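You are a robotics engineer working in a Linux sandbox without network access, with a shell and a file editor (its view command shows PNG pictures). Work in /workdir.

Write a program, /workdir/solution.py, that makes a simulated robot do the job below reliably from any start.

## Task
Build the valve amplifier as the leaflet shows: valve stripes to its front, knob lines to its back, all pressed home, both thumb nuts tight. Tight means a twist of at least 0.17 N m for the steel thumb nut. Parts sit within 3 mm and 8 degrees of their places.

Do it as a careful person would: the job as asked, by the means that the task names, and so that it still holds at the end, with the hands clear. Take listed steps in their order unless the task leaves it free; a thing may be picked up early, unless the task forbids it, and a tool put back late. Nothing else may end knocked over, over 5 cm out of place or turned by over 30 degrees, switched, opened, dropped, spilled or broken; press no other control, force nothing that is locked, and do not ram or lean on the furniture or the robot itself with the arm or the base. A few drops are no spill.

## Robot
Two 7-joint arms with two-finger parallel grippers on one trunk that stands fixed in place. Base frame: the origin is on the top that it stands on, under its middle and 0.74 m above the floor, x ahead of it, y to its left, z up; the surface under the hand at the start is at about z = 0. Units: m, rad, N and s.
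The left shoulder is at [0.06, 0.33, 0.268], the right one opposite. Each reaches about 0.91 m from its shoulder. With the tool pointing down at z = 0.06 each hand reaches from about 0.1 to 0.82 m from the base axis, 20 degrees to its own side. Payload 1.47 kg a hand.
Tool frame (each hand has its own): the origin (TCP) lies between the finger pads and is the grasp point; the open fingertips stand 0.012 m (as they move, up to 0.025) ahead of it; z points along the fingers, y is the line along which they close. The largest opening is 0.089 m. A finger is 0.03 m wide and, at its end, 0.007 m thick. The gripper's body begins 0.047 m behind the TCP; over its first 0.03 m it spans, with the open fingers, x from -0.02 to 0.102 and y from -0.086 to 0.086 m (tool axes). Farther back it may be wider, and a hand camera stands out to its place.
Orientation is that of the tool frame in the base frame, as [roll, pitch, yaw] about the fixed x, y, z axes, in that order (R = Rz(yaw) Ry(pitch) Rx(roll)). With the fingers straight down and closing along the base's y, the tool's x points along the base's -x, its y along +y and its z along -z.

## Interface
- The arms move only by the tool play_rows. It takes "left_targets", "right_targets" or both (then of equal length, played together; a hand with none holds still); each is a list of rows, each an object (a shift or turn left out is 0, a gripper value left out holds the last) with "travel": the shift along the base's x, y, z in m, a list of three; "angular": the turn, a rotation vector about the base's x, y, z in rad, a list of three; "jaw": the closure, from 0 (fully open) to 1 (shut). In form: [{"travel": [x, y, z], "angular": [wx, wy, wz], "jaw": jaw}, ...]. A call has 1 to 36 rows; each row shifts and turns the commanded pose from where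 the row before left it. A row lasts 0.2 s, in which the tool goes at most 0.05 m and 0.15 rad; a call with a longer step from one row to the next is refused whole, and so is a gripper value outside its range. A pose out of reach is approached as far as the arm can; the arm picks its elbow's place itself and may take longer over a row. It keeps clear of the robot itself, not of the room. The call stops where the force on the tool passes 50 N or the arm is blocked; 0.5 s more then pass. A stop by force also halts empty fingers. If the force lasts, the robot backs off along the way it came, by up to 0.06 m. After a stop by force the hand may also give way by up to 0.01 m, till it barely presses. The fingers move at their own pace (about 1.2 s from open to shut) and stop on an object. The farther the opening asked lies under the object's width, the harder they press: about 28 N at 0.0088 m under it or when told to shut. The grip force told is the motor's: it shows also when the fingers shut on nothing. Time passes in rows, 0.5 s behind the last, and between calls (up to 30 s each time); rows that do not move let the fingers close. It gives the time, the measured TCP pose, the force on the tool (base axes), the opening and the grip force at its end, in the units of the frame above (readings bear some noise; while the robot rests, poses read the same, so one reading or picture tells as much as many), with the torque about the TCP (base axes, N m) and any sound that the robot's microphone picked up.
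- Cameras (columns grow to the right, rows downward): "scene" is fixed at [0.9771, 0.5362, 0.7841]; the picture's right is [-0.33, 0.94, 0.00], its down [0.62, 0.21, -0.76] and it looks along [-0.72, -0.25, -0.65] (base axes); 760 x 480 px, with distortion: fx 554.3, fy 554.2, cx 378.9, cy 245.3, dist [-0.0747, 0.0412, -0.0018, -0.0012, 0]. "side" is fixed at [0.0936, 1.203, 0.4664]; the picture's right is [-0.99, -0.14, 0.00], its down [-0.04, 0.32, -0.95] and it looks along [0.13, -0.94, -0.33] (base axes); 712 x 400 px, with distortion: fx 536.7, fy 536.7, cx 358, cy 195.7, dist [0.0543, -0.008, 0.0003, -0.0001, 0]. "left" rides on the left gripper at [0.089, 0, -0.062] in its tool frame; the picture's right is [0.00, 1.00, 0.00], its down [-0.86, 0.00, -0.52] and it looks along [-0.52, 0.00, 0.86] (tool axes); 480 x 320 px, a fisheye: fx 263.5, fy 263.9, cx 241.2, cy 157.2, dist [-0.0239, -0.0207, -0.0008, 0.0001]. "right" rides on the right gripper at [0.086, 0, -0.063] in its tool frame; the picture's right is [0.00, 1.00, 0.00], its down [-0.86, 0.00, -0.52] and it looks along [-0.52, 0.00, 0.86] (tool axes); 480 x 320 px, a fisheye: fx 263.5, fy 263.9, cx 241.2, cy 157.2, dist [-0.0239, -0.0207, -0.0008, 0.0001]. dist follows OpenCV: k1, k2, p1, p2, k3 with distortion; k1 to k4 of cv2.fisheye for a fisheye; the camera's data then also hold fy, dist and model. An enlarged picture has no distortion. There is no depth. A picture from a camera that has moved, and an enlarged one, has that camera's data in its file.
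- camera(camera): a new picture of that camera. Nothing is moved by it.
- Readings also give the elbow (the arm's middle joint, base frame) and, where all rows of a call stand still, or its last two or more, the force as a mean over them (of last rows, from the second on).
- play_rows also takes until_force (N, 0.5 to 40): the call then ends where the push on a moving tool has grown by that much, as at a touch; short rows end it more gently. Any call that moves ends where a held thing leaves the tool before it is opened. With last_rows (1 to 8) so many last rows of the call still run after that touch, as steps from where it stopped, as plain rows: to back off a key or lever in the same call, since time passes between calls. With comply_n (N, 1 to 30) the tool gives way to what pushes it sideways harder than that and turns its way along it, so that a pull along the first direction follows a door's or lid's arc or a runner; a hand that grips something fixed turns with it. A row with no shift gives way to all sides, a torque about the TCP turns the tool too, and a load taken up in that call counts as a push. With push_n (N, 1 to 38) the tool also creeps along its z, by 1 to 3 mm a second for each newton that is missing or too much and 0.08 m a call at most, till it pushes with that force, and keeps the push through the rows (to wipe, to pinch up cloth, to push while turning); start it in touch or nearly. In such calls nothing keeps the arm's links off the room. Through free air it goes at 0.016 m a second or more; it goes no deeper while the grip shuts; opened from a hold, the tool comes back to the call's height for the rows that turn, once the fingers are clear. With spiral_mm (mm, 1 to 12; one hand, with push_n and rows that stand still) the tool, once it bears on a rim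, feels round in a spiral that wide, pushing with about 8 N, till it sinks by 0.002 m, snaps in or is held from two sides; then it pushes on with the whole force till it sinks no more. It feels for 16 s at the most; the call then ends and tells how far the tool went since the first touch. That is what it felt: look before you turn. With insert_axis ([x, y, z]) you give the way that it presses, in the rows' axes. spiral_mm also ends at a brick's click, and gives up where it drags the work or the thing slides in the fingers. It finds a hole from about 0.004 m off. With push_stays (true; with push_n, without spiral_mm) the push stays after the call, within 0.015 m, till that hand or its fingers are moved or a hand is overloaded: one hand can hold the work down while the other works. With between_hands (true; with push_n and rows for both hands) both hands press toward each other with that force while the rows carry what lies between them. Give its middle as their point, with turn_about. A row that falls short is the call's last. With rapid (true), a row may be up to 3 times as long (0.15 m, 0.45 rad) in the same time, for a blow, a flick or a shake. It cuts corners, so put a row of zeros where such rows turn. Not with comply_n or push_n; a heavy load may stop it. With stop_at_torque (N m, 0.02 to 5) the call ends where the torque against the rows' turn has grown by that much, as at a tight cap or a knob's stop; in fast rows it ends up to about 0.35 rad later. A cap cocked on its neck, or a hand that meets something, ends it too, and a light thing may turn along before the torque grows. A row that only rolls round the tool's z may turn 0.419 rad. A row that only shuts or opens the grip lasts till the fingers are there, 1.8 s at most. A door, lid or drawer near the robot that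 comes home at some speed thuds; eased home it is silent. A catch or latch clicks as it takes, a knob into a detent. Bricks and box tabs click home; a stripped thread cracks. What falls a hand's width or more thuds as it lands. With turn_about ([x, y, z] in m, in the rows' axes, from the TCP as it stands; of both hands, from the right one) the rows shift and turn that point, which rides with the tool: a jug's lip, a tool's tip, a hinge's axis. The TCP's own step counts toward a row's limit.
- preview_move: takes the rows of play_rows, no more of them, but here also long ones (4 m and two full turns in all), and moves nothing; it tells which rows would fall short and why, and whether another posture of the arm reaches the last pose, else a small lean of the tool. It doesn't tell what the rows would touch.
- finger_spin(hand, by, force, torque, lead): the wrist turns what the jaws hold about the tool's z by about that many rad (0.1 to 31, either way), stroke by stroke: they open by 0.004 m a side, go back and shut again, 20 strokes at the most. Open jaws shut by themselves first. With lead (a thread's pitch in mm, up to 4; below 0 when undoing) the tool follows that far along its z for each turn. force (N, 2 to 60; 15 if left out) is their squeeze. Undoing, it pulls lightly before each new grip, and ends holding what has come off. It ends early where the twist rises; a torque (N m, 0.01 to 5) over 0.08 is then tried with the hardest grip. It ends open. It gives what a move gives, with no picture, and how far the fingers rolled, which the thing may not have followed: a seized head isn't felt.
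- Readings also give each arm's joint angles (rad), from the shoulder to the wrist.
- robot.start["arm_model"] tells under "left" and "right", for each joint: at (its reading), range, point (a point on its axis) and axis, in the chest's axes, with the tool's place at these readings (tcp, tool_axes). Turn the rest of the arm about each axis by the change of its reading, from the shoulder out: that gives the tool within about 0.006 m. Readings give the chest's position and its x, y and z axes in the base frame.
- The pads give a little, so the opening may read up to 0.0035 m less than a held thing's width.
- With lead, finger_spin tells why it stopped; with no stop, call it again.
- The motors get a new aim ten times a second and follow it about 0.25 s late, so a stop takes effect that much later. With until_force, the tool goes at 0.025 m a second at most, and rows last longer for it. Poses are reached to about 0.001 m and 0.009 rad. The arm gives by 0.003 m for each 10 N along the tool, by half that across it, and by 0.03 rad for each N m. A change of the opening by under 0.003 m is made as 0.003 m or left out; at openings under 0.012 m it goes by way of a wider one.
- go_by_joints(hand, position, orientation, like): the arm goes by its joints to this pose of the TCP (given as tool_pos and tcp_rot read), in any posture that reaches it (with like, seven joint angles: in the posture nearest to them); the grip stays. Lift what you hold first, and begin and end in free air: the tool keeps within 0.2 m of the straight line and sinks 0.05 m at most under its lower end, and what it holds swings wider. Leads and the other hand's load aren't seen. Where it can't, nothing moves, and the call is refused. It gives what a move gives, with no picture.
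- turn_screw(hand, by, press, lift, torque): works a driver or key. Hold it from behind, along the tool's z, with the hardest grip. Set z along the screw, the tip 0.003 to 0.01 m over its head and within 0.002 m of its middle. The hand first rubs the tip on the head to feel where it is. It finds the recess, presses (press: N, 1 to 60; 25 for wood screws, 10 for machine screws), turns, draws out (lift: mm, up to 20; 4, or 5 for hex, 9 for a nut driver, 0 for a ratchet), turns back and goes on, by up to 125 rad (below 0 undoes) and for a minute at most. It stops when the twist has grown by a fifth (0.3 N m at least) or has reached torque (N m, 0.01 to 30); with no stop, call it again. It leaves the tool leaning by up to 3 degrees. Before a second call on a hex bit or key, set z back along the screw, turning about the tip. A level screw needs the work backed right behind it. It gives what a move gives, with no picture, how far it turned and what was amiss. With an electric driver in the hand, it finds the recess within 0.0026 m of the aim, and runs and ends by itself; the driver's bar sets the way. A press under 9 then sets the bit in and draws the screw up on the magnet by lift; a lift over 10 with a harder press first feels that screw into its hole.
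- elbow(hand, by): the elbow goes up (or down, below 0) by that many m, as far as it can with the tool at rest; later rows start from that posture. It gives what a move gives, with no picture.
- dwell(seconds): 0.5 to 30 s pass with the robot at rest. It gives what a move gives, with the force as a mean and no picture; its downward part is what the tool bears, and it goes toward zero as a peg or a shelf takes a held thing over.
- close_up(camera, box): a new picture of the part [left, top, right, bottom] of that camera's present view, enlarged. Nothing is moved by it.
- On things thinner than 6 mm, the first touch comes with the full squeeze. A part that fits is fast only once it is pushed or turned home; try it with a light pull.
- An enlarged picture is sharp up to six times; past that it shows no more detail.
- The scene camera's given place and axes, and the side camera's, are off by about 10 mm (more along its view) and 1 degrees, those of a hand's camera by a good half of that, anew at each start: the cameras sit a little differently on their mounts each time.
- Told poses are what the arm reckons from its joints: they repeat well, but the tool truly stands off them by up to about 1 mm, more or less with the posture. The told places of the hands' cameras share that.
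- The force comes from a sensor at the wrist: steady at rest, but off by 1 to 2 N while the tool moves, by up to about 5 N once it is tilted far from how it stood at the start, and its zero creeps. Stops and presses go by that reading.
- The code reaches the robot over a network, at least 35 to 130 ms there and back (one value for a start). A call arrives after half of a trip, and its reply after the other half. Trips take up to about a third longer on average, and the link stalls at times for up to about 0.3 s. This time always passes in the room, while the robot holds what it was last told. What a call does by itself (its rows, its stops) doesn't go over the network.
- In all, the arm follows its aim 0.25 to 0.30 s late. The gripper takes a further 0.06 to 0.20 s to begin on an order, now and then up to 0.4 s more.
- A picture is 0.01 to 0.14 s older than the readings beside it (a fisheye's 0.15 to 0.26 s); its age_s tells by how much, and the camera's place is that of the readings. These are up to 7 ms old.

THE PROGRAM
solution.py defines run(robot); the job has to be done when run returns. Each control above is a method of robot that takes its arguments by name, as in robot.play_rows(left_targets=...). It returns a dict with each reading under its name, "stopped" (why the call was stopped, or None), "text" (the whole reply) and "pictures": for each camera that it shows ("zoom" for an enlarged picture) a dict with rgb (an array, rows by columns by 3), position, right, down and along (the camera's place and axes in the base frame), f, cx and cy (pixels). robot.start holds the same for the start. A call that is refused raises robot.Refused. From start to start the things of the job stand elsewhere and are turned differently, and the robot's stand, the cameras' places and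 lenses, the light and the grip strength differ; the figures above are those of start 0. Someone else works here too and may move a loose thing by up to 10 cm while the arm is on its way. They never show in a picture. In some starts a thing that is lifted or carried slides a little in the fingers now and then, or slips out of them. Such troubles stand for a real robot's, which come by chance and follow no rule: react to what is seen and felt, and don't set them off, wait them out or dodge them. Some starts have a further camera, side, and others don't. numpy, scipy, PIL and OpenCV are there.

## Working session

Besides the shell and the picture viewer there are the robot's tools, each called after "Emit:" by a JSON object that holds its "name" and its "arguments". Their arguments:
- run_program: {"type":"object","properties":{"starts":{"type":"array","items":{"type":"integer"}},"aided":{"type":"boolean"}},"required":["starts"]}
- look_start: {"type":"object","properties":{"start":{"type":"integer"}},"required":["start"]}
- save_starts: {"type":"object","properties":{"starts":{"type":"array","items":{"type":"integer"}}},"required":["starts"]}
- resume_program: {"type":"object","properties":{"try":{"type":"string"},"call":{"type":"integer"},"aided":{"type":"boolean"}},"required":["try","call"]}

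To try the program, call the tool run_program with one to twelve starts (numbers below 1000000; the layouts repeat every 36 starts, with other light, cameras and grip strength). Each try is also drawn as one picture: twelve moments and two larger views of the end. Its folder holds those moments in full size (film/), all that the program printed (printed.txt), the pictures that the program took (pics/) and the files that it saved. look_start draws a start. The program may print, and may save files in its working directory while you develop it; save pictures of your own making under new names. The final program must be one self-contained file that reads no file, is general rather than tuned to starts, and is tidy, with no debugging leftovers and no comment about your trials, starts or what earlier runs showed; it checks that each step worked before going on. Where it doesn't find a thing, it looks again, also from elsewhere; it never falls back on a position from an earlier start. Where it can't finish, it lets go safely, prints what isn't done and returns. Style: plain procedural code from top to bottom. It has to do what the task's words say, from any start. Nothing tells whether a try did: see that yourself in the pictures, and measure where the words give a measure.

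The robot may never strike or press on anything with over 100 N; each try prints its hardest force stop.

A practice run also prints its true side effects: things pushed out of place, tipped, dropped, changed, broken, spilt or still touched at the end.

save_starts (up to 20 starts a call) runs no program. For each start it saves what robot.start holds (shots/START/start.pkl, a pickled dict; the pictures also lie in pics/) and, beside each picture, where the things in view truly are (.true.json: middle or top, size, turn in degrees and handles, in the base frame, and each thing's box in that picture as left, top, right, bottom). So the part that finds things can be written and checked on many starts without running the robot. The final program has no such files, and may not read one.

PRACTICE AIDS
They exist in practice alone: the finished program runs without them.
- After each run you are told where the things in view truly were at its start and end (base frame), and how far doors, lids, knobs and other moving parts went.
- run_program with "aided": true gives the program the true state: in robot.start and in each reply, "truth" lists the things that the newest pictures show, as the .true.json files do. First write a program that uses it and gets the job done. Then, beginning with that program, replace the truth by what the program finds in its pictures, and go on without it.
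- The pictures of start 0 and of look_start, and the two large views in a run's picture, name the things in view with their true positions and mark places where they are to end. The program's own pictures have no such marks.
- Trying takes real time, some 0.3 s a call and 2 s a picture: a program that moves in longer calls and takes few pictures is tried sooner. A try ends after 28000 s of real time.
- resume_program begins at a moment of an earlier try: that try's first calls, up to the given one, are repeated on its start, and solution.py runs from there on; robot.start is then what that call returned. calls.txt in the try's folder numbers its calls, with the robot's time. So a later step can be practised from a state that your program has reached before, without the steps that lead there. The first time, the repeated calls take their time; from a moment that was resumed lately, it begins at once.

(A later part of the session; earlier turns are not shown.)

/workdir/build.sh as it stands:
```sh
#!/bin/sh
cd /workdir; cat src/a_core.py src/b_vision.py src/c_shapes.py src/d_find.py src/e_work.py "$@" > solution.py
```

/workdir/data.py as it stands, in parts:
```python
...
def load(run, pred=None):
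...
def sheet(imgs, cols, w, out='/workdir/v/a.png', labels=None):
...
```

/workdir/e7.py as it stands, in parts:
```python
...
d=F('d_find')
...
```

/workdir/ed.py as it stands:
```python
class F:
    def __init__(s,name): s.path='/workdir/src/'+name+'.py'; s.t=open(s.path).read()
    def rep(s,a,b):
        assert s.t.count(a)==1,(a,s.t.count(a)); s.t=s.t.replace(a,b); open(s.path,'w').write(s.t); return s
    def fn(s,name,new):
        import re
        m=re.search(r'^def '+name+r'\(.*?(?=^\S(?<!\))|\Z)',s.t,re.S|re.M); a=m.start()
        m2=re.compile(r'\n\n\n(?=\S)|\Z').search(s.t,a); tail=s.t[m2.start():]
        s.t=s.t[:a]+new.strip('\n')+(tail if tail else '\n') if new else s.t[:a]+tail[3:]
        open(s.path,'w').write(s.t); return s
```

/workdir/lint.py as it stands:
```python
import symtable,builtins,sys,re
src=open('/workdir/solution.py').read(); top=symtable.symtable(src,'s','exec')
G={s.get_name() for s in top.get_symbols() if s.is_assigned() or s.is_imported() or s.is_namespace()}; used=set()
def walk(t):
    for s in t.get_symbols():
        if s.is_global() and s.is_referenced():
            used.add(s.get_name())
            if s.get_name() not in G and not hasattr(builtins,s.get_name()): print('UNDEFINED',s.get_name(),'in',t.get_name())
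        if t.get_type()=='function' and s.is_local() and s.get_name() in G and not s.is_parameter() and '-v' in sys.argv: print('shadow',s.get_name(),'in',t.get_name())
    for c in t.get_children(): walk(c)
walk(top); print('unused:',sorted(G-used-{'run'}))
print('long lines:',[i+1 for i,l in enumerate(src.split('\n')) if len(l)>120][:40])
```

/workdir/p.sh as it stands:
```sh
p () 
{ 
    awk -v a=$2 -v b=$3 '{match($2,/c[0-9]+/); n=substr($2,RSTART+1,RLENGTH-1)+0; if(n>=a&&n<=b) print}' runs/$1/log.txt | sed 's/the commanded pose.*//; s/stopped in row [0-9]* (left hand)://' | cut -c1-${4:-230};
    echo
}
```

Emit:
{"name": "run_program", "arguments": {"starts": [286,260,251,243,242,250], "aided": true}}

```text
start 286: the program ran to its end; ended at 285 s after 142 calls; force stops 0; side effects: none; picture: runs/033_start286/film.png
truly, at the start (base frame, m): amplifier chassis middle [0.259, 0.195, 0.085], turned -91.0 degrees; valve shield middle [0.446, 0.458, 0.042], turned 45.0 degrees; valve shield middle [0.466, 0.345, 0.019], turned 4.0 degrees; valve guard middle [0.32, -0.165, 0.031], turned 0.0 degrees; short valve middle [0.21, 0.441, 0.047], turned -66.0 degrees; short valve middle [0.286, 0.531, 0.047], turned -121.0 degrees; tall valve middle [0.211, 0.531, 0.055], turned -81.0 degrees; tall valve middle [0.355, 0.485, 0.055], turned -106.0 degrees; fat valve middle [0.285, 0.441, 0.058], turned -56.0 degrees; cream knob middle [0.239, -0.033, 0.018], turned 137.0 degrees; cream knob middle [0.22, -0.09, 0.018], turned -110.0 degrees; cream knob middle [0.3, -0.03, 0.018], turned -130.0 degrees; red lamp cap middle [0.3, -0.09, 0.018], turned -90.0 degrees; steel thumb nut middle [0.436, -0.031, 0.018], turned 37.0 degrees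; steel thumb nut middle [0.42, -0.09, 0.018], turned -90.0 degrees; amplifier leaflet middle [0.58, 0.2, 0.133], turned -90.0 degrees
truly, at the end (base frame, m): amplifier chassis middle [0.259, 0.195, 0.085], turned -91.0 degrees; valve shield middle [0.446, 0.458, 0.042], turned 45.0 degrees; valve shield middle [0.466, 0.345, 0.019], turned 4.0 degrees; valve guard middle [0.32, -0.165, 0.031], turned 0.0 degrees; short valve middle [0.21, 0.441, 0.047], turned -66.0 degrees; short valve middle [0.286, 0.531, 0.047], turned -121.0 degrees; tall valve middle [0.211, 0.531, 0.055], turned -81.0 degrees; tall valve middle [0.355, 0.485, 0.055], turned -106.0 degrees; fat valve middle [0.285, 0.441, 0.058], turned -56.0 degrees; cream knob middle [0.198, 0.248, 0.064], turned -90.0 degrees; cream knob middle [0.22, -0.09, 0.018], turned -110.0 degrees; cream knob middle [0.198, 0.301, 0.064], turned -90.0 degrees; red lamp cap middle [0.3, -0.09, 0.018], turned -90.0 degrees; steel thumb nut middle [0.436, -0.031, 0.018], turned 37.0 degrees; steel thumb nut middle [0.42, -0.09, 0.018], turned -90.0 degrees; yellow synth plug middle [0.27, 0.726, 0.007], turned -90.0 degrees
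280s Stopped: short test ends here
285s Not done: VOLUME knob, lamp cap, first short valve, second short valve, first shield, second shield, first tall valve, second tall

start 260: the program ran to its end; ended at 256 s after 142 calls; force stops 0; side effects: none; picture: runs/033_start260/film.png
truly, at the start (base frame, m): amplifier chassis middle [0.257, 0.19, 0.085], turned -92.0 degrees; valve shield middle [0.547, 0.506, 0.033], turned -16.0 degrees; valve shield middle [0.415, 0.268, 0.033], turned -168.0 degrees; valve guard middle [0.313, -0.166, 0.031], turned -1.0 degrees; short valve middle [0.208, 0.47, 0.047], turned -64.0 degrees; short valve middle [0.282, 0.561, 0.047], turned -119.0 degrees; tall valve middle [0.207, 0.56, 0.055], turned -79.0 degrees; tall valve middle [0.352, 0.517, 0.055], turned -104.0 degrees; fat valve middle [0.283, 0.471, 0.058], turned -54.0 degrees; cream knob middle [0.216, -0.029, 0.018], turned -61.0 degrees; cream knob middle [0.215, -0.089, 0.018], turned -111.0 degrees; cream knob middle [0.296, -0.031, 0.018], turned -131.0 degrees; red lamp cap middle [0.295, -0.09, 0.018], turned -91.0 degrees; steel thumb nut middle [0.416, -0.033, 0.018], turned -91.0 degrees; steel thumb nut middle [0.424, -0.08, 0.018], turned -1.0 degrees; amplifier leaflet middle [0.594, 0.206, 0.133], turned -94.0 degrees
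truly, at the end (base frame, m): amplifier chassis middle [0.257, 0.19, 0.085], turned -92.0 degrees; valve shield middle [0.547, 0.506, 0.033], turned -16.0 degrees; valve shield middle [0.415, 0.268, 0.033], turned -168.0 degrees; valve guard middle [0.313, -0.166, 0.031], turned -1.0 degrees; short valve middle [0.208, 0.47, 0.047], turned -64.0 degrees; short valve middle [0.282, 0.561, 0.047], turned -119.0 degrees; tall valve middle [0.207, 0.56, 0.055], turned -79.0 degrees; tall valve middle [0.352, 0.517, 0.055], turned -104.0 degrees; fat valve middle [0.283, 0.471, 0.058], turned -54.0 degrees; cream knob middle [0.198, 0.296, 0.064], turned -92.0 degrees; cream knob middle [0.215, -0.089, 0.018], turned -111.0 degrees; cream knob middle [0.196, 0.243, 0.064], turned -91.0 degrees; red lamp cap middle [0.295, -0.09, 0.018], turned -91.0 degrees; steel thumb nut middle [0.416, -0.033, 0.018], turned -91.0 degrees; steel thumb nut middle [0.424, -0.08, 0.018], turned -1.0 degrees; yellow synth plug middle [0.27, 0.727, 0.007], turned -90.0 degrees
250s Stopped: short test ends here
256s Not done: VOLUME knob, lamp cap, first short valve, second short valve, first shield, second shield, first tall valve, second tall

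start 251: the program ran to its end; ended at 309 s after 150 calls; force stops 0; side effects: none; picture: runs/033_start251/film.png
truly, at the start (base frame, m): amplifier chassis middle [0.268, 0.187, 0.085], turned -88.0 degrees; valve shield middle [0.335, 0.667, 0.023], turned 178.0 degrees; valve shield middle [0.458, 0.297, 0.033], turned 173.0 degrees; valve guard middle [0.32, -0.165, 0.031], turned 0.0 degrees; short valve middle [0.215, 0.455, 0.047], turned -65.0 degrees; short valve middle [0.29, 0.545, 0.047], turned -120.0 degrees; tall valve middle [0.215, 0.545, 0.055], turned -80.0 degrees; tall valve middle [0.36, 0.5, 0.055], turned -105.0 degrees; fat valve middle [0.29, 0.455, 0.058], turned -55.0 degrees; cream knob middle [0.204, -0.043, 0.018], turned -72.0 degrees; cream knob middle [0.22, -0.09, 0.018], turned -110.0 degrees; cream knob middle [0.3, -0.03, 0.018], turned -130.0 degrees; red lamp cap middle [0.3, -0.09, 0.018], turned -90.0 degrees; steel thumb nut middle [0.42, -0.03, 0.018], turned -90.0 degrees; steel thumb nut middle [0.42, -0.09, 0.018], turned -90.0 degrees; amplifier leaflet middle [0.608, 0.225, 0.133], turned -87.0 degrees
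truly, at the end (base frame, m): amplifier chassis middle [0.268, 0.187, 0.085], turned -88.0 degrees; valve shield middle [0.335, 0.667, 0.023], turned 178.0 degrees; valve shield middle [0.458, 0.297, 0.033], turned 173.0 degrees; valve guard middle [0.32, -0.165, 0.031], turned 0.0 degrees; short valve middle [0.215, 0.455, 0.047], turned -65.0 degrees; short valve middle [0.29, 0.545, 0.047], turned -120.0 degrees; tall valve middle [0.215, 0.545, 0.055], turned -80.0 degrees; tall valve middle [0.36, 0.5, 0.055], turned -105.0 degrees; fat valve middle [0.29, 0.455, 0.058], turned -55.0 degrees; cream knob middle [0.204, 0.29, 0.064], turned -87.0 degrees; cream knob middle [0.22, -0.09, 0.018], turned -110.0 degrees; cream knob middle [0.205, 0.237, 0.064], turned -87.0 degrees; red lamp cap middle [0.3, -0.09, 0.018], turned -90.0 degrees; steel thumb nut middle [0.42, -0.03, 0.018], turned -90.0 degrees; steel thumb nut middle [0.42, -0.09, 0.018], turned -90.0 degrees; yellow synth plug middle [0.27, 0.726, 0.007], turned -90.0 degrees
218s GAIN knob: the knob is not where it was
304s Stopped: short test ends here
309s Not done: VOLUME knob, lamp cap, first short valve, second short valve, first shield, second shield, first tall valve, second tall

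start 243: the program ran to its end; ended at 257 s after 137 calls; force stops 0; side effects: none; picture: runs/033_start243/film.png
truly, at the start (base frame, m): amplifier chassis middle [0.262, 0.22, 0.085], turned -90.0 degrees; valve shield middle [0.446, 0.32, 0.033], turned 60.0 degrees; valve shield middle [0.57, 0.481, 0.033], turned -174.0 degrees; valve guard middle [0.32, -0.165, 0.031], turned 0.0 degrees; short valve middle [0.211, 0.469, 0.047], turned -66.0 degrees; short valve middle [0.287, 0.558, 0.047], turned -121.0 degrees; tall valve middle [0.212, 0.559, 0.055], turned -81.0 degrees; tall valve middle [0.357, 0.512, 0.055], turned -106.0 degrees; fat valve middle [0.286, 0.468, 0.058], turned -56.0 degrees; cream knob middle [0.22, -0.03, 0.018], turned -60.0 degrees; cream knob middle [0.22, -0.09, 0.018], turned -110.0 degrees; cream knob middle [0.3, -0.03, 0.018], turned -130.0 degrees; red lamp cap middle [0.3, -0.09, 0.018], turned -90.0 degrees; steel thumb nut middle [0.406, -0.015, 0.018], turned -55.0 degrees; steel thumb nut middle [0.42, -0.09, 0.018], turned -90.0 degrees; amplifier leaflet middle [0.596, 0.18, 0.133], turned -92.0 degrees
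truly, at the end (base frame, m): amplifier chassis middle [0.262, 0.22, 0.085], turned -90.0 degrees; valve shield middle [0.446, 0.32, 0.033], turned 60.0 degrees; valve shield middle [0.57, 0.481, 0.033], turned -174.0 degrees; valve guard middle [0.32, -0.165, 0.031], turned 0.0 degrees; short valve middle [0.211, 0.469, 0.047], turned -66.0 degrees; short valve middle [0.287, 0.558, 0.047], turned -121.0 degrees; tall valve middle [0.212, 0.559, 0.055], turned -81.0 degrees; tall valve middle [0.357, 0.512, 0.055], turned -106.0 degrees; fat valve middle [0.286, 0.468, 0.058], turned -56.0 degrees; cream knob middle [0.201, 0.325, 0.064], turned -90.0 degrees; cream knob middle [0.22, -0.09, 0.018], turned -110.0 degrees; cream knob middle [0.2, 0.272, 0.064], turned -90.0 degrees; red lamp cap middle [0.3, -0.09, 0.018], turned -90.0 degrees; steel thumb nut middle [0.406, -0.015, 0.018], turned -55.0 degrees; steel thumb nut middle [0.42, -0.09, 0.018], turned -90.0 degrees; yellow synth plug middle [0.27, 0.726, 0.007], turned -90.0 degrees
252s Stopped: short test ends here
257s Not done: VOLUME knob, lamp cap, first short valve, second short valve, first shield, second shield, first tall valve, second tall

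start 242: the program ran to its end; ended at 245 s after 134 calls; force stops 0; side effects: none; picture: runs/033_start242/film.png
truly, at the start (base frame, m): amplifier chassis middle [0.261, 0.216, 0.085], turned -90.0 degrees; valve shield middle [0.523, 0.482, 0.033], turned 21.0 degrees; valve shield middle [0.444, 0.263, 0.033], turned -62.0 degrees; valve guard middle [0.307, -0.173, 0.031], turned -3.0 degrees; short valve middle [0.215, 0.455, 0.047], turned -65.0 degrees; short valve middle [0.29, 0.545, 0.047], turned -120.0 degrees; tall valve middle [0.215, 0.545, 0.055], turned -80.0 degrees; tall valve middle [0.36, 0.5, 0.055], turned -105.0 degrees; fat valve middle [0.29, 0.455, 0.058], turned -55.0 degrees; cream knob middle [0.214, -0.033, 0.018], turned -63.0 degrees; cream knob middle [0.211, -0.093, 0.018], turned -113.0 degrees; cream knob middle [0.294, -0.037, 0.018], turned -133.0 degrees; red lamp cap middle [0.291, -0.097, 0.018], turned -93.0 degrees; steel thumb nut middle [0.414, -0.043, 0.018], turned -93.0 degrees; steel thumb nut middle [0.411, -0.103, 0.018], turned -93.0 degrees; knob board middle [0.31, -0.113, 0.013], turned -93.0 degrees
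truly, at the end (base frame, m): amplifier chassis middle [0.261, 0.216, 0.085], turned -90.0 degrees; valve shield middle [0.523, 0.482, 0.033], turned 21.0 degrees; valve shield middle [0.444, 0.263, 0.033], turned -62.0 degrees; valve guard middle [0.307, -0.173, 0.031], turned -3.0 degrees; short valve middle [0.215, 0.455, 0.047], turned -65.0 degrees; short valve middle [0.29, 0.545, 0.047], turned -120.0 degrees; tall valve middle [0.215, 0.545, 0.055], turned -80.0 degrees; tall valve middle [0.36, 0.5, 0.055], turned -105.0 degrees; fat valve middle [0.29, 0.455, 0.058], turned -55.0 degrees; cream knob middle [0.199, 0.321, 0.064], turned -90.0 degrees; cream knob middle [0.211, -0.093, 0.018], turned -113.0 degrees; cream knob middle [0.199, 0.268, 0.064], turned -89.0 degrees; red lamp cap middle [0.291, -0.097, 0.018], turned -93.0 degrees; steel thumb nut middle [0.414, -0.043, 0.018], turned -93.0 degrees; steel thumb nut middle [0.411, -0.103, 0.018], turned -93.0 degrees; yellow synth plug middle [0.27, 0.726, 0.007], turned -90.0 degrees
239s Stopped: short test ends here
245s Not done: VOLUME knob, lamp cap, first short valve, second short valve, first shield, second shield, first tall valve, second tall

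start 250: the program ran to its end; ended at 342 s after 171 calls; force stops 0; side effects: none; picture: runs/033_start250/film.png
truly, at the start (base frame, m): amplifier chassis middle [0.259, 0.195, 0.085], turned -91.0 degrees; valve shield middle [0.446, 0.458, 0.042], turned 45.0 degrees; valve shield middle [0.466, 0.345, 0.019], turned 4.0 degrees; valve guard middle [0.32, -0.165, 0.031], turned 0.0 degrees; short valve middle [0.21, 0.441, 0.047], turned -66.0 degrees; short valve middle [0.286, 0.531, 0.047], turned -121.0 degrees; tall valve middle [0.211, 0.531, 0.055], turned -81.0 degrees; tall valve middle [0.355, 0.485, 0.055], turned -106.0 degrees; fat valve middle [0.285, 0.441, 0.058], turned -56.0 degrees; cream knob middle [0.239, -0.033, 0.018], turned 137.0 degrees; cream knob middle [0.22, -0.09, 0.018], turned -110.0 degrees; cream knob middle [0.3, -0.03, 0.018], turned -130.0 degrees; red lamp cap middle [0.3, -0.09, 0.018], turned -90.0 degrees; steel thumb nut middle [0.436, -0.031, 0.018], turned 37.0 degrees; steel thumb nut middle [0.42, -0.09, 0.018], turned -90.0 degrees; knob board middle [0.32, -0.105, 0.013], turned -90.0 degrees
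truly, at the end (base frame, m): amplifier chassis middle [0.259, 0.195, 0.085], turned -91.0 degrees; valve shield middle [0.446, 0.458, 0.042], turned 45.0 degrees; valve shield middle [0.466, 0.345, 0.019], turned 4.0 degrees; valve guard middle [0.32, -0.165, 0.031], turned 0.0 degrees; short valve middle [0.21, 0.441, 0.047], turned -66.0 degrees; short valve middle [0.286, 0.531, 0.047], turned -121.0 degrees; tall valve middle [0.211, 0.531, 0.055], turned -81.0 degrees; tall valve middle [0.355, 0.485, 0.055], turned -106.0 degrees; fat valve middle [0.285, 0.441, 0.058], turned -56.0 degrees; cream knob middle [0.198, 0.248, 0.064], turned -91.0 degrees; cream knob middle [0.198, -0.111, 0.018], turned -113.0 degrees; cream knob middle [0.198, 0.301, 0.064], turned -91.0 degrees; red lamp cap middle [0.3, -0.09, 0.018], turned -90.0 degrees; steel thumb nut middle [0.436, -0.031, 0.018], turned 37.0 degrees; steel thumb nut middle [0.42, -0.09, 0.018], turned -90.0 degrees; red synth plug middle [0.27, 0.655, 0.007], turned -90.0 degrees
234s GAIN knob: the left hand fell short
337s Stopped: short test ends here
342s Not done: VOLUME knob, lamp cap, first short valve, second short valve, first shield, second shield, first tall valve, second tall
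```

```bash
cd /workdir; for r in runs/033_*; do echo == $r; awk '/take\/rise/{on=1} on{print} /DONE GAIN/{exit}' $r/log.txt | grep -v "mark\|LOAD\|CHASSIS\|grasp" | cut -c1-200; done
```

```text
== runs/033_start242
[180s c92]  . take/rise l [0.2171, -0.0315, 0.0492] F [-0.3, -0.1, -0.2] w 0.0216 q3,4,7 0.03 2.539 1.569 
[182s c93]  . take/rise l [0.217, -0.0317, 0.0582] F [0.4, -0.1, 0.0] w 0.0216 q3,4,7 0.03 2.536 1.58 
[186s c94]  . lower_onto/travel l [0.2026, 0.3213, 0.1183] F [0.3, 0.1, 0.2] w 0.0216 q3,4,7 -0.593 3.105 0.658 
[187s c95]  . lower_onto/unfold l [0.2026, 0.3217, 0.1183] F [-0.1, -0.1, 0.1] w 0.0216 q3,4,7 -0.763 3.084 0.819 
[188s c96]  . unfold/rest l [0.2025, 0.3218, 0.1183] F [-0.1, -0.1, 0.0] w 0.0216 q3,4,7 -0.761 3.084 0.817 
[190s c99]  . fit_load/lower_onto l [0.2028, 0.322, 0.1013] F [-0.3, 0.0, 0.0] w 0.0216 q3,4,7 -0.829 3.117 0.801 
[192s c100]  . lower_onto/feel_along l [0.203, 0.3214, 0.0951] F [-0.6, -0.1, 0.4] w 0.0216 q3,4,7 -0.848 3.129 0.796  TOUCH; 
[196s c102]  . sinks_to/feel_along l [0.2028, 0.3217, 0.0862] F [-1.4, -0.3, 1.4] w 0.0216 q3,4,7 -0.881 3.143 0.796  TOUCH; 
[198s c104]  . fit_load/press_home l [0.2033, 0.3216, 0.0836] F [-10.5, -1.1, 26.2] w 0.0216 q3,4,7 -0.897 3.143 0.794 heard: snap
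[200s c105]  . let_go/set_fingers l [0.2032, 0.3216, 0.0835] F [0.0, 0.1, 0.5] w 0.0308 q3,4,7 -0.892 3.145 0.792 
[201s c106]  . inspect_seat/rise l [0.2035, 0.3217, 0.1162] F [-0.1, -0.3, 0.3] w 0.0308 q3,4,7 -0.759 3.086 0.798 
[202s c107]  . inspect_seat/rest l [0.2032, 0.3217, 0.1159] F [-0.3, -0.2, 0.3] w 0.0308 q3,4,7 -0.763 3.084 0.798 
[202s c109] SEAT knob sc 0.72/0.65 at [0.1996, 0.3205, 0.064] yaw -90 tilt 1 ERR [0.6, -0.5, 0.0] yaw -0.5 truetilt 0 MISS [-0.2, 0.0, 0.0] skew -0.3
[202s c109] DONE GAIN knob snap
== runs/033_start243
[198s c98]  . take/rise l [0.2212, -0.0287, 0.0471] F [0.4, -0.1, -0.1] w 0.0217 q3,4,7 -0.141 2.548 1.583 
[199s c99]  . take/rise l [0.2214, -0.0286, 0.0564] F [0.4, -0.2, 0.0] w 0.0217 q3,4,7 -0.145 2.546 1.6 
[203s c100]  . lower_onto/travel l [0.2009, 0.3249, 0.1164] F [0.2, 0.1, -0.1] w 0.0217 q3,4,7 -0.712 3.101 0.756 
[205s c103]  . fit_load/lower_onto l [0.2027, 0.3257, 0.1008] F [0.4, 0.2, 0.4] w 0.0217 q3,4,7 -0.775 3.126 0.738 
[208s c104]  . lower_onto/feel_along l [0.2031, 0.3257, 0.0851] F [0.3, -0.1, 0.8] w 0.0217 q3,4,7 -0.836 3.156 0.735  TOUCH; 
[211s c106]  . fit_load/press_home l [0.2033, 0.3255, 0.0837] F [-10.6, -2.1, 25.6] w 0.0217 q3,4,7 -0.852 3.15 0.733 heard: snap
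[212s c107]  . let_go/set_fingers l [0.2033, 0.3255, 0.0837] F [0.4, 0.1, 0.0] w 0.0307 q3,4,7 -0.848 3.152 0.737 
[214s c108]  . inspect_seat/rise l [0.2024, 0.3252, 0.1155] F [0.5, -0.1, 0.1] w 0.0307 q3,4,7 -0.717 3.096 0.744 
[215s c109]  . inspect_seat/rest l [0.2023, 0.3253, 0.1153] F [0.4, -0.1, 0.4] w 0.0307 q3,4,7 -0.721 3.096 0.744 
[215s c111] SEAT knob sc 0.74/0.66 at [0.2013, 0.3249, 0.0642] yaw -90 tilt 1 ERR [0.3, -0.1, 0.2] yaw -0.2 truetilt 0 MISS [-0.1, 0.2, 0.2] skew -0.5
[215s c111] DONE GAIN knob snap
== runs/033_start250
[214s c103]  . take/rise l [0.2997, -0.0312, 0.0491] F [0.1, 0.2, -0.3] w 0.0217 q3,4,7 -0.059 2.276 0.36 
[215s c104]  . take/rise l [0.2996, -0.0307, 0.0584] F [-0.2, 0.4, -0.3] w 0.0217 q3,4,7 -0.061 2.272 0.365 
[220s c105]  . lower_onto/travel l [0.1978, 0.2995, 0.1174] F [-0.1, 0.6, -0.6] w 0.0217 q3,4,7 -0.424 3.126 0.63 
[221s c106]  . lower_onto/unfold l [0.1979, 0.2994, 0.1176] F [0.0, 0.1, -0.4] w 0.0217 q3,4,7 -0.775 3.087 0.948 
[222s c107]  . unfold/rest l [0.1978, 0.2996, 0.1176] F [-0.1, 0.3, -0.3] w 0.0217 q3,4,7 -0.775 3.087 0.946 
[224s c110]  . fit_load/lower_onto l [0.1997, 0.3008, 0.1011] F [-0.1, 0.1, -0.1] w 0.0217 q3,4,7 -0.838 3.119 0.939 
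[226s c111]  . lower_onto/feel_along l [0.199, 0.301, 0.0943] F [-0.3, 0.0, -0.5] w 0.0217 q3,4,7 -0.871 3.131 0.939  TOUCH; 
[228s c113]  . sinks_to/feel_along l [0.199, 0.301, 0.0942] F [-0.7, 0.2, 0.1] w 0.0217 q3,4,7 -0.869 3.133 0.939  TOUCH; 
[231s c114]  . lower_onto/sinks_to l [0.1989, 0.3008, 0.0861] F [-0.5, -0.2, 3.0] w 0.0217 q3,4,7 -0.897 3.154 0.923 the left went: [-0.0009, 0.0, -0.0079]  it sank and bears again, or is held from tw
[232s c116]  . press_home/straighten l [0.1972, 0.3, 0.0858] F [-5.8, 1.3, -1.0] w 0.0217 q3,4,7 -1.164 3.159 1.274 
[234s c117]  . press_home/straighten l [0.1972, 0.3, 0.0861] F [-7.6, 1.3, -2.8] w 0.0217 q3,4,7 -1.162 3.164 1.269 
[234s c117] PRINT GAIN knob: the left hand fell short
[235s c118]  . recover/rise l [0.2002, 0.2996, 0.1071] F [0.3, -0.1, -0.6] w 0.0217 q3,4,7 -0.974 3.129 1.241 
[237s c119]  . recover/rise l [0.2, 0.3, 0.2504] F [-0.1, -0.4, -0.4] w 0.0217 q3,4,7 -0.48 2.735 1.328 
[253s c120]  . put_down/travel l [0.2988, -0.0296, 0.0798] F [0.1, 0.2, -0.6] w 0.0217 q3,4,7 -1.864 2.351 0.899 
[255s c122]  . put_down l [0.2994, -0.0293, 0.0583] F [-0.1, 0.2, -0.7] w 0.0217 q3,4,7 -1.967 2.353 0.949 
[259s c123]  . put_down/feel_along l [0.2995, -0.0302, 0.0376] F [0.0, -0.3, 0.1] w 0.0217 q3,4,7 -1.988 2.335 1.063  TOUCH; 
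[260s c124]  . let_go/set_fingers l [0.2995, -0.0302, 0.0375] F [-0.3, -0.1, -0.4] w 0.0376 q3,4,7 -1.988 2.335 1.063 
[262s c125]  . put_down/rise l [0.2995, -0.0292, 0.0994] F [-0.1, 0.0, -0.5] w 0.0376 q3,4,7 -1.707 2.33 0.951 
[264s c126]  . pick_upright/travel l [0.3015, -0.0316, 0.0824] F [-0.3, 0.0, 0.0] w 0.0414 q3,4,7 -1.847 2.208 0.859 
[264s c127] RECOGNISE knob  0.00 [0.3, -0.03, 0.018] -> knob sc 0.64/0.56 at [0.2991, -0.0304, 0.015] yaw -91 tilt 0 ERR [-1.9, 1.6, -3.0] yaw 42.2 truetilt 0
[264s c127] EXAMINE knob sc 0.64/0.55 at [0.3011, -0.0319, 0.018] yaw -91 tilt 1 ERR [0.1, 0.1, -0.0] yaw 42.2 truetilt 0
[268s c128]  . take/travel l [0.3029, -0.0322, 0.0823] F [-0.2, 0.0, -0.2] w 0.0414 q3,4,7 -1.852 2.204 0.864 
[271s c129]  . take/feel_along l [0.3031, -0.0325, 0.0376] F [-0.3, -0.1, -0.2] w 0.0414 q3,4,7 -1.991 2.211 0.918 
[272s c130]  . take/set_fingers l [0.3031, -0.0324, 0.0378] F [-0.3, 0.0, 0.2] w 0.0217 q3,4,7 -1.99 2.213 0.918 
[273s c131]  . take/rise l [0.3029, -0.0325, 0.047] F [-0.1, 0.2, -0.4] w 0.0217 q3,4,7 -1.962 2.211 0.908 
[274s c132]  . take/rise l [0.3033, -0.0327, 0.0561] F [0.0, 0.2, -0.6] w 0.0217 q3,4,7 -1.934 2.21 0.897 
[279s c133]  . lower_onto/travel l [0.1997, 0.3004, 0.1162] F [-0.1, 0.1, -0.3] w 0.0217 q3,4,7 -0.942 3.054 1.129 
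[281s c136]  . fit_load/lower_onto l [0.2005, 0.3009, 0.1002] F [0.1, 0.4, -0.5] w 0.0217 q3,4,7 -1.021 3.082 1.112 
[284s c137]  . lower_onto/feel_along l [0.2007, 0.3006, 0.0856] F [-0.3, 0.1, 0.5] w 0.0217 q3,4,7 -1.096 3.108 1.098  TOUCH; 
[286s c139]  . fit_load/press_home l [0.2006, 0.301, 0.0837] F [-6.6, -0.4, 23.7] w 0.0217 q3,4,7 -1.11 3.108 1.093 heard: snap
[288s c140]  . let_go/set_fingers l [0.2005, 0.301, 0.0837] F [-0.2, 0.3, 0.0] w 0.0308 q3,4,7 -1.107 3.11 1.093 
[289s c141]  . inspect_seat/rise l [0.2005, 0.3008, 0.1157] F [0.2, 0.3, -0.1] w 0.0308 q3,4,7 -0.948 3.051 1.126 
[290s c142]  . inspect_seat/rest l [0.2004, 0.3008, 0.1155] F [0.1, 0.1, 0.0] w 0.0308 q3,4,7 -0.951 3.049 1.127 
[290s c144] SEAT knob sc 0.72/0.63 at [0.1977, 0.3002, 0.064] yaw -91 tilt 1 ERR [-0.3, -0.8, 0.0] yaw 0.2 truetilt 0 MISS [-0.1, -0.1, 0.0] skew 0.0
[290s c144] DONE GAIN knob snap
== runs/033_start251
[246s c113]  . take/rise l [0.2076, -0.0461, 0.0448] F [0.1, 0.0, -0.7] w 0.022 q3,4,7 0.211 2.285 0.367 
[247s c114]  . take/rise l [0.2074, -0.0462, 0.0545] F [0.0, 0.1, -0.7] w 0.022 q3,4,7 0.215 2.281 0.365 
[251s c115]  . lower_onto/travel l [0.2065, 0.2852, 0.1138] F [0.0, 0.3, -0.5] w 0.022 q3,4,7 -0.168 3.06 -0.372 
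[253s c118]  . fit_load/lower_onto l [0.2074, 0.2846, 0.0983] F [-0.2, -0.1, -0.1] w 0.022 q3,4,7 -0.175 3.086 -0.36 
[255s c119]  . lower_onto/feel_along l [0.2073, 0.2849, 0.0941] F [0.1, 0.5, -0.4] w 0.022 q3,4,7 -0.176 3.093 -0.36  TOUCH; 
[257s c121]  . sinks_to/feel_along l [0.207, 0.2852, 0.0933] F [-0.2, 0.4, -0.8] w 0.022 q3,4,7 -0.176 3.094 -0.36  TOUCH; 
[264s c122]  . lower_onto/sinks_to l [0.2063, 0.286, 0.0839] F [1.1, 0.5, -0.3] w 0.022 q3,4,7 -0.182 3.131 -0.374 the left went: [-0.0005, 0.0009, -0.0009] heard: snap  it sank and bears again, or is
[266s c123]  . let_go/set_fingers l [0.2063, 0.286, 0.0838] F [0.1, 0.1, -0.5] w 0.0313 q3,4,7 -0.182 3.131 -0.374 
[267s c124]  . inspect_seat/rise l [0.2057, 0.286, 0.1228] F [0.2, 0.3, -0.5] w 0.0313 q3,4,7 -0.155 3.056 -0.391 
[268s c125]  . inspect_seat/rest l [0.2057, 0.286, 0.1227] F [0.1, 0.2, -0.5] w 0.0313 q3,4,7 -0.157 3.054 -0.391 
[268s c127] SEAT knob sc 0.74/0.59 at [0.2038, 0.2895, 0.0643] yaw -87 tilt 1 ERR [-0.2, -0.5, 0.3] yaw 0.4 truetilt 0 MISS [0.1, -0.1, 0.3] skew 1.9
[268s c127] DONE GAIN knob snap
== runs/033_start260
[189s c98]  . take/rise l [0.2172, -0.0277, 0.0483] F [-0.1, -0.4, -0.2] w 0.0216 q3,4,7 0.028 2.553 1.585 
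[190s c99]  . take/rise l [0.2164, -0.0276, 0.0573] F [-0.1, -0.3, -0.2] w 0.0216 q3,4,7 0.028 2.553 1.595 
[194s c100]  . lower_onto/travel l [0.1985, 0.2965, 0.1174] F [0.1, -0.4, -0.2] w 0.0216 q3,4,7 -0.552 3.119 0.742 
[195s c101]  . lower_onto/unfold l [0.1984, 0.2966, 0.1174] F [0.1, -0.4, 0.2] w 0.0216 q3,4,7 -0.761 3.093 0.937 
[196s c102]  . unfold/rest l [0.1984, 0.2966, 0.1174] F [0.2, -0.5, 0.1] w 0.0216 q3,4,7 -0.761 3.093 0.937 
[198s c105]  . fit_load/lower_onto l [0.2001, 0.2968, 0.1006] F [0.2, -0.4, 0.1] w 0.0216 q3,4,7 -0.822 3.124 0.922 
[200s c106]  . lower_onto/feel_along l [0.1998, 0.2965, 0.0943] F [-0.3, -0.1, -0.2] w 0.0216 q3,4,7 -0.852 3.136 0.923  TOUCH; 
[204s c108]  . sinks_to/feel_along l [0.1998, 0.2966, 0.0858] F [-0.7, -0.5, 1.4] w 0.0216 q3,4,7 -0.883 3.154 0.915  TOUCH; 
[206s c110]  . fit_load/press_home l [0.1996, 0.2964, 0.0839] F [-10.7, -0.5, 26.3] w 0.0216 q3,4,7 -0.894 3.154 0.913 heard: snap
[207s c111]  . let_go/set_fingers l [0.1996, 0.2964, 0.0838] F [0.1, -0.3, 0.3] w 0.0307 q3,4,7 -0.888 3.154 0.913 
[208s c112]  . inspect_seat/rise l [0.1999, 0.2967, 0.115] F [0.1, -0.3, 0.1] w 0.0307 q3,4,7 -0.763 3.093 0.92 
[209s c113]  . inspect_seat/rest l [0.1998, 0.2968, 0.1148] F [0.0, -0.3, 0.1] w 0.0307 q3,4,7 -0.766 3.091 0.92 
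[209s c115] SEAT knob sc 0.71/0.67 at [0.1982, 0.2967, 0.0644] yaw -92 tilt 1 ERR [0.2, 0.7, 0.4] yaw -0.1 truetilt 0 MISS [-0.0, 0.2, 0.4] skew -0.7
[209s c115] DONE GAIN knob snap
== runs/033_start286
[214s c99]  . take/rise l [0.3018, -0.0286, 0.0475] F [0.0, 0.2, 0.0] w 0.0216 q3,4,7 0.592 2.276 0.56 
[215s c100]  . take/rise l [0.3018, -0.0288, 0.0564] F [0.0, 0.3, 0.0] w 0.0216 q3,4,7 0.602 2.272 0.546 
[219s c101]  . lower_onto/travel l [0.1993, 0.301, 0.1167] F [-0.2, 0.4, 0.4] w 0.0216 q3,4,7 0.091 3.142 0.23 
[221s c102]  . lower_onto/unfold l [0.1996, 0.3008, 0.1167] F [-0.2, 0.1, 0.1] w 0.0216 q3,4,7 -0.763 3.093 0.927 
[222s c103]  . unfold/rest l [0.1995, 0.3007, 0.1167] F [-0.2, 0.0, 0.2] w 0.0216 q3,4,7 -0.761 3.094 0.927 
[224s c106]  . fit_load/lower_onto l [0.1998, 0.3007, 0.1015] F [0.0, 0.2, 0.5] w 0.0216 q3,4,7 -0.82 3.122 0.916 
[227s c107]  . lower_onto/feel_along l [0.1997, 0.301, 0.0858] F [-0.4, 0.3, 0.8] w 0.0216 q3,4,7 -0.874 3.154 0.901  TOUCH; 
[229s c109]  . press_home/straighten l [0.2001, 0.3014, 0.0859] F [-2.5, -0.4, 1.7] w 0.0216 q3,4,7 -0.885 3.145 0.902 
[231s c110]  . fit_load/press_home l [0.2006, 0.3013, 0.0834] F [-10.9, 0.4, 24.8] w 0.0216 q3,4,7 -0.901 3.147 0.899 heard: snap
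[233s c111]  . let_go/set_fingers l [0.2005, 0.3013, 0.0834] F [0.2, 0.3, 0.5] w 0.0308 q3,4,7 -0.895 3.149 0.901 
[234s c112]  . inspect_seat/rise l [0.2002, 0.3006, 0.1154] F [0.3, 0.4, 0.1] w 0.0308 q3,4,7 -0.764 3.087 0.911 
[235s c113]  . inspect_seat/rest l [0.2003, 0.3007, 0.1153] F [0.2, 0.4, 0.2] w 0.0308 q3,4,7 -0.766 3.086 0.911 
[235s c115] SEAT knob sc 0.72/0.65 at [0.1985, 0.3004, 0.0643] yaw -91 tilt 1 ERR [0.5, -0.6, 0.3] yaw -0.9 truetilt 0 MISS [-0.0, 0.1, 0.3] skew 0.0
[235s c115] DONE GAIN knob snap
```

```bash
cd /workdir; source p.sh; p 033_start250 105 134 190 | grep -v " \. "; cat > u4.py <<'EOF'
import sys
from data import *
run,a,b=sys.argv[1],int(sys.argv[2]),int(sys.argv[3])
V=load(run,lambda d:a<=d['call']<=b)
sheet([v['rgb'] for v in V],4,300,labels=[f"{v['call']} {v['stack'][-1]}" for v in V])
EOF
python u4.py 033_start250 108 127
```

```text
[222s c108]   mark 0.95 yaw -91.5
[222s c108] LOAD knob sc 0.00/0.00 at [0.1959, 0.2991, 0.0968] yaw -91 tilt 0 ERR [-2.1, -0.9, -1.2] yaw -0.5 truetilt 0 in tool [1.8142, 0.2377, 29.8098]
[222s c109] CHASSIS chassis sc 0.76/0.15 at [0.2582, 0.1942, -0.0] yaw -91 tilt 0 ERR [-0.8, -0.8, -0.0] yaw 0.2 truetilt 0
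[226s c112]   mark 1.01 yaw -90.3
[226s c112] LOAD knob sc 0.00/0.00 at [0.1973, 0.3003, 0.0734] yaw -90 tilt 0 ERR [-1.7, -0.7, -0.6] yaw -0.3 truetilt 0 in tool [2.1167, 0.4021, 29.8868]
[231s c115]   mark 1.25 yaw -92.5
[231s c115] LOAD knob sc 0.00/0.00 at [0.1962, 0.3, 0.0645] yaw -92 tilt 8 ERR [-2.8, -1.0, -1.5] yaw -0.5 truetilt 6 in tool [-0.2137, 0.2211, 30.7589]
[234s c117] PRINT GAIN knob: the left hand fell short
[237s c119]   grasp 5.0073 left [147.0, 9.0] -0.12
[237s c119]   grasp 4.7731 left [157.0, -1.0] -0.12
[237s c119]   grasp 3.9438 left [207.0, 9.0] -0.12
[237s c119]   grasp 3.6378 left [-33.0, 9.0] -0.12
[237s c119]   grasp 3.6902 left [-13.0, 9.0] -0.12
[237s c119]   grasp 3.7425 left [7.0, 9.0] -0.12
[237s c119]   grasp 3.7949 left [27.0, 9.0] -0.12
[237s c119]   grasp 3.8472 left [47.0, 9.0] -0.12
[237s c119]   grasp 3.9962 left [187.0, 9.0] -0.12
[237s c119]   grasp 3.8914 left [227.0, 9.0] -0.12
[237s c119]   grasp 3.7867 left [267.0, 9.0] -0.12
[237s c119]   grasp 3.682 left [-53.0, 9.0] -0.12
[237s c119]   grasp 3.8391 left [247.0, 9.0] -0.12
[237s c119]   grasp 3.7344 left [-73.0, 9.0] -0.12
[237s c119]   grasp 3.98 left [27.0, -31.0] -0.12
[237s c119]   grasp 4.0324 left [47.0, -31.0] -0.12
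[253s c121] LOAD knob sc 0.00/0.00 at [0.2993, -0.0299, 0.0582] yaw -133 tilt 0 ERR [-1.7, 1.1, -1.8] yaw -0.3 truetilt 2 in tool [0.2226, 0.0943, 30.6304]
[262s c125]   grasp 3.6529 left [-33.0, 9.0] -0.12
[264s c127] RECOGNISE knob  0.00 [0.3, -0.03, 0.018] -> knob sc 0.64/0.56 at [0.2991, -0.0304, 0.015] yaw -91 tilt 0 ERR [-1.9, 1.6, -3.0] yaw 42.2 truetilt 0
[264s c127] EXAMINE knob sc 0.64/0.55 at [0.3011, -0.0319, 0.018] yaw -91 tilt 1 ERR [0.1, 0.1, -0.0] yaw 42.2 truetilt 0
[264s c127]   mark 0.73 yaw -133.0
[264s c127]   grasp 3.6404 left [-33.0, 9.0] -0.12
[279s c134]   mark 0.75 yaw -91.2
[279s c134] LOAD knob sc 0.00/0.00 at [0.197, 0.2997, 0.096] yaw -91 tilt 0 ERR [-1.0, -0.3, -0.0] yaw -0.2 truetilt 0 in tool [1.0264, 0.2009, 29.3413]
```

View /workdir/v/a.png

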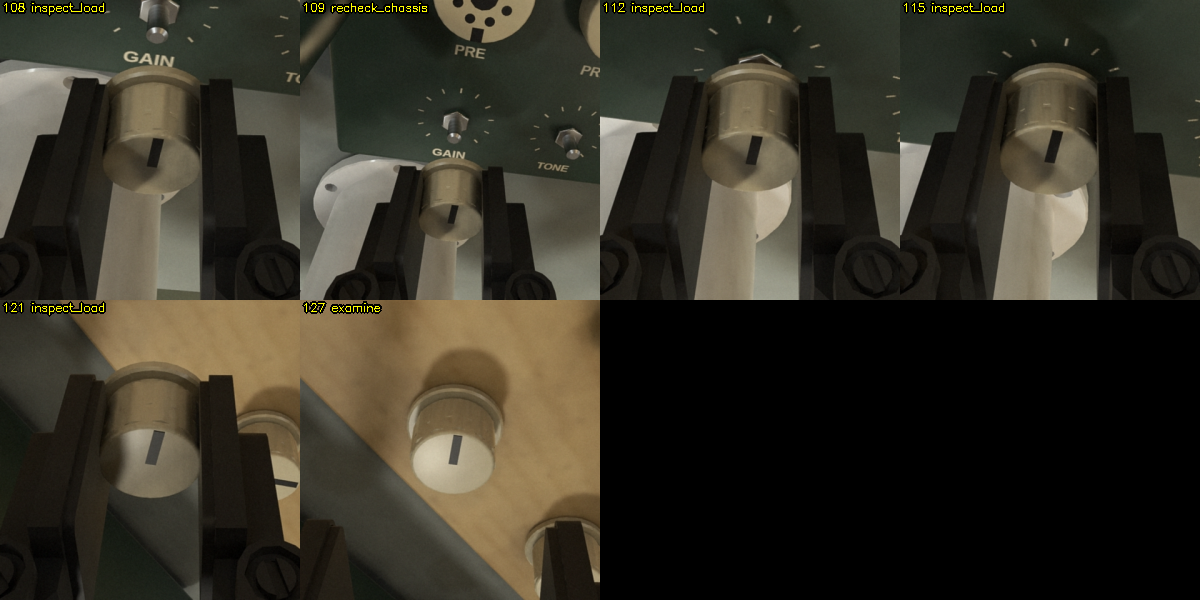

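```bash
cd /workdir; python - <<'EOF'
from ed import F
F('a_core').rep('''[2] - 0.34
''','''[2] - 0.26
''').rep('[3][1] - 0.06 and','[3][1] - 0.08 and')
EOF
./build.sh; python lint.py; cp solution.py old/final_034.py; grep -n "def unfold" -A8 solution.py
```

```text
unused: ['lathe', 'millimetres']
long lines: []
325:def unfold(hand):
326-    """Swings out an elbow that is bent nearly to its limit, so that the hand can sink further."""
327-    drop = S.now[hand + "_elbow"][2] - 0.26
328-    if S.now[hand + "_joint angles"][3] > S.arms[hand]["range"][3][1] - 0.08 and drop > 0.03:
329-        act("elbow", hand=hand, by=-float(drop))
330-        S.aim[hand] = tool(hand)
331-        rest(hand)
332-
333-
```

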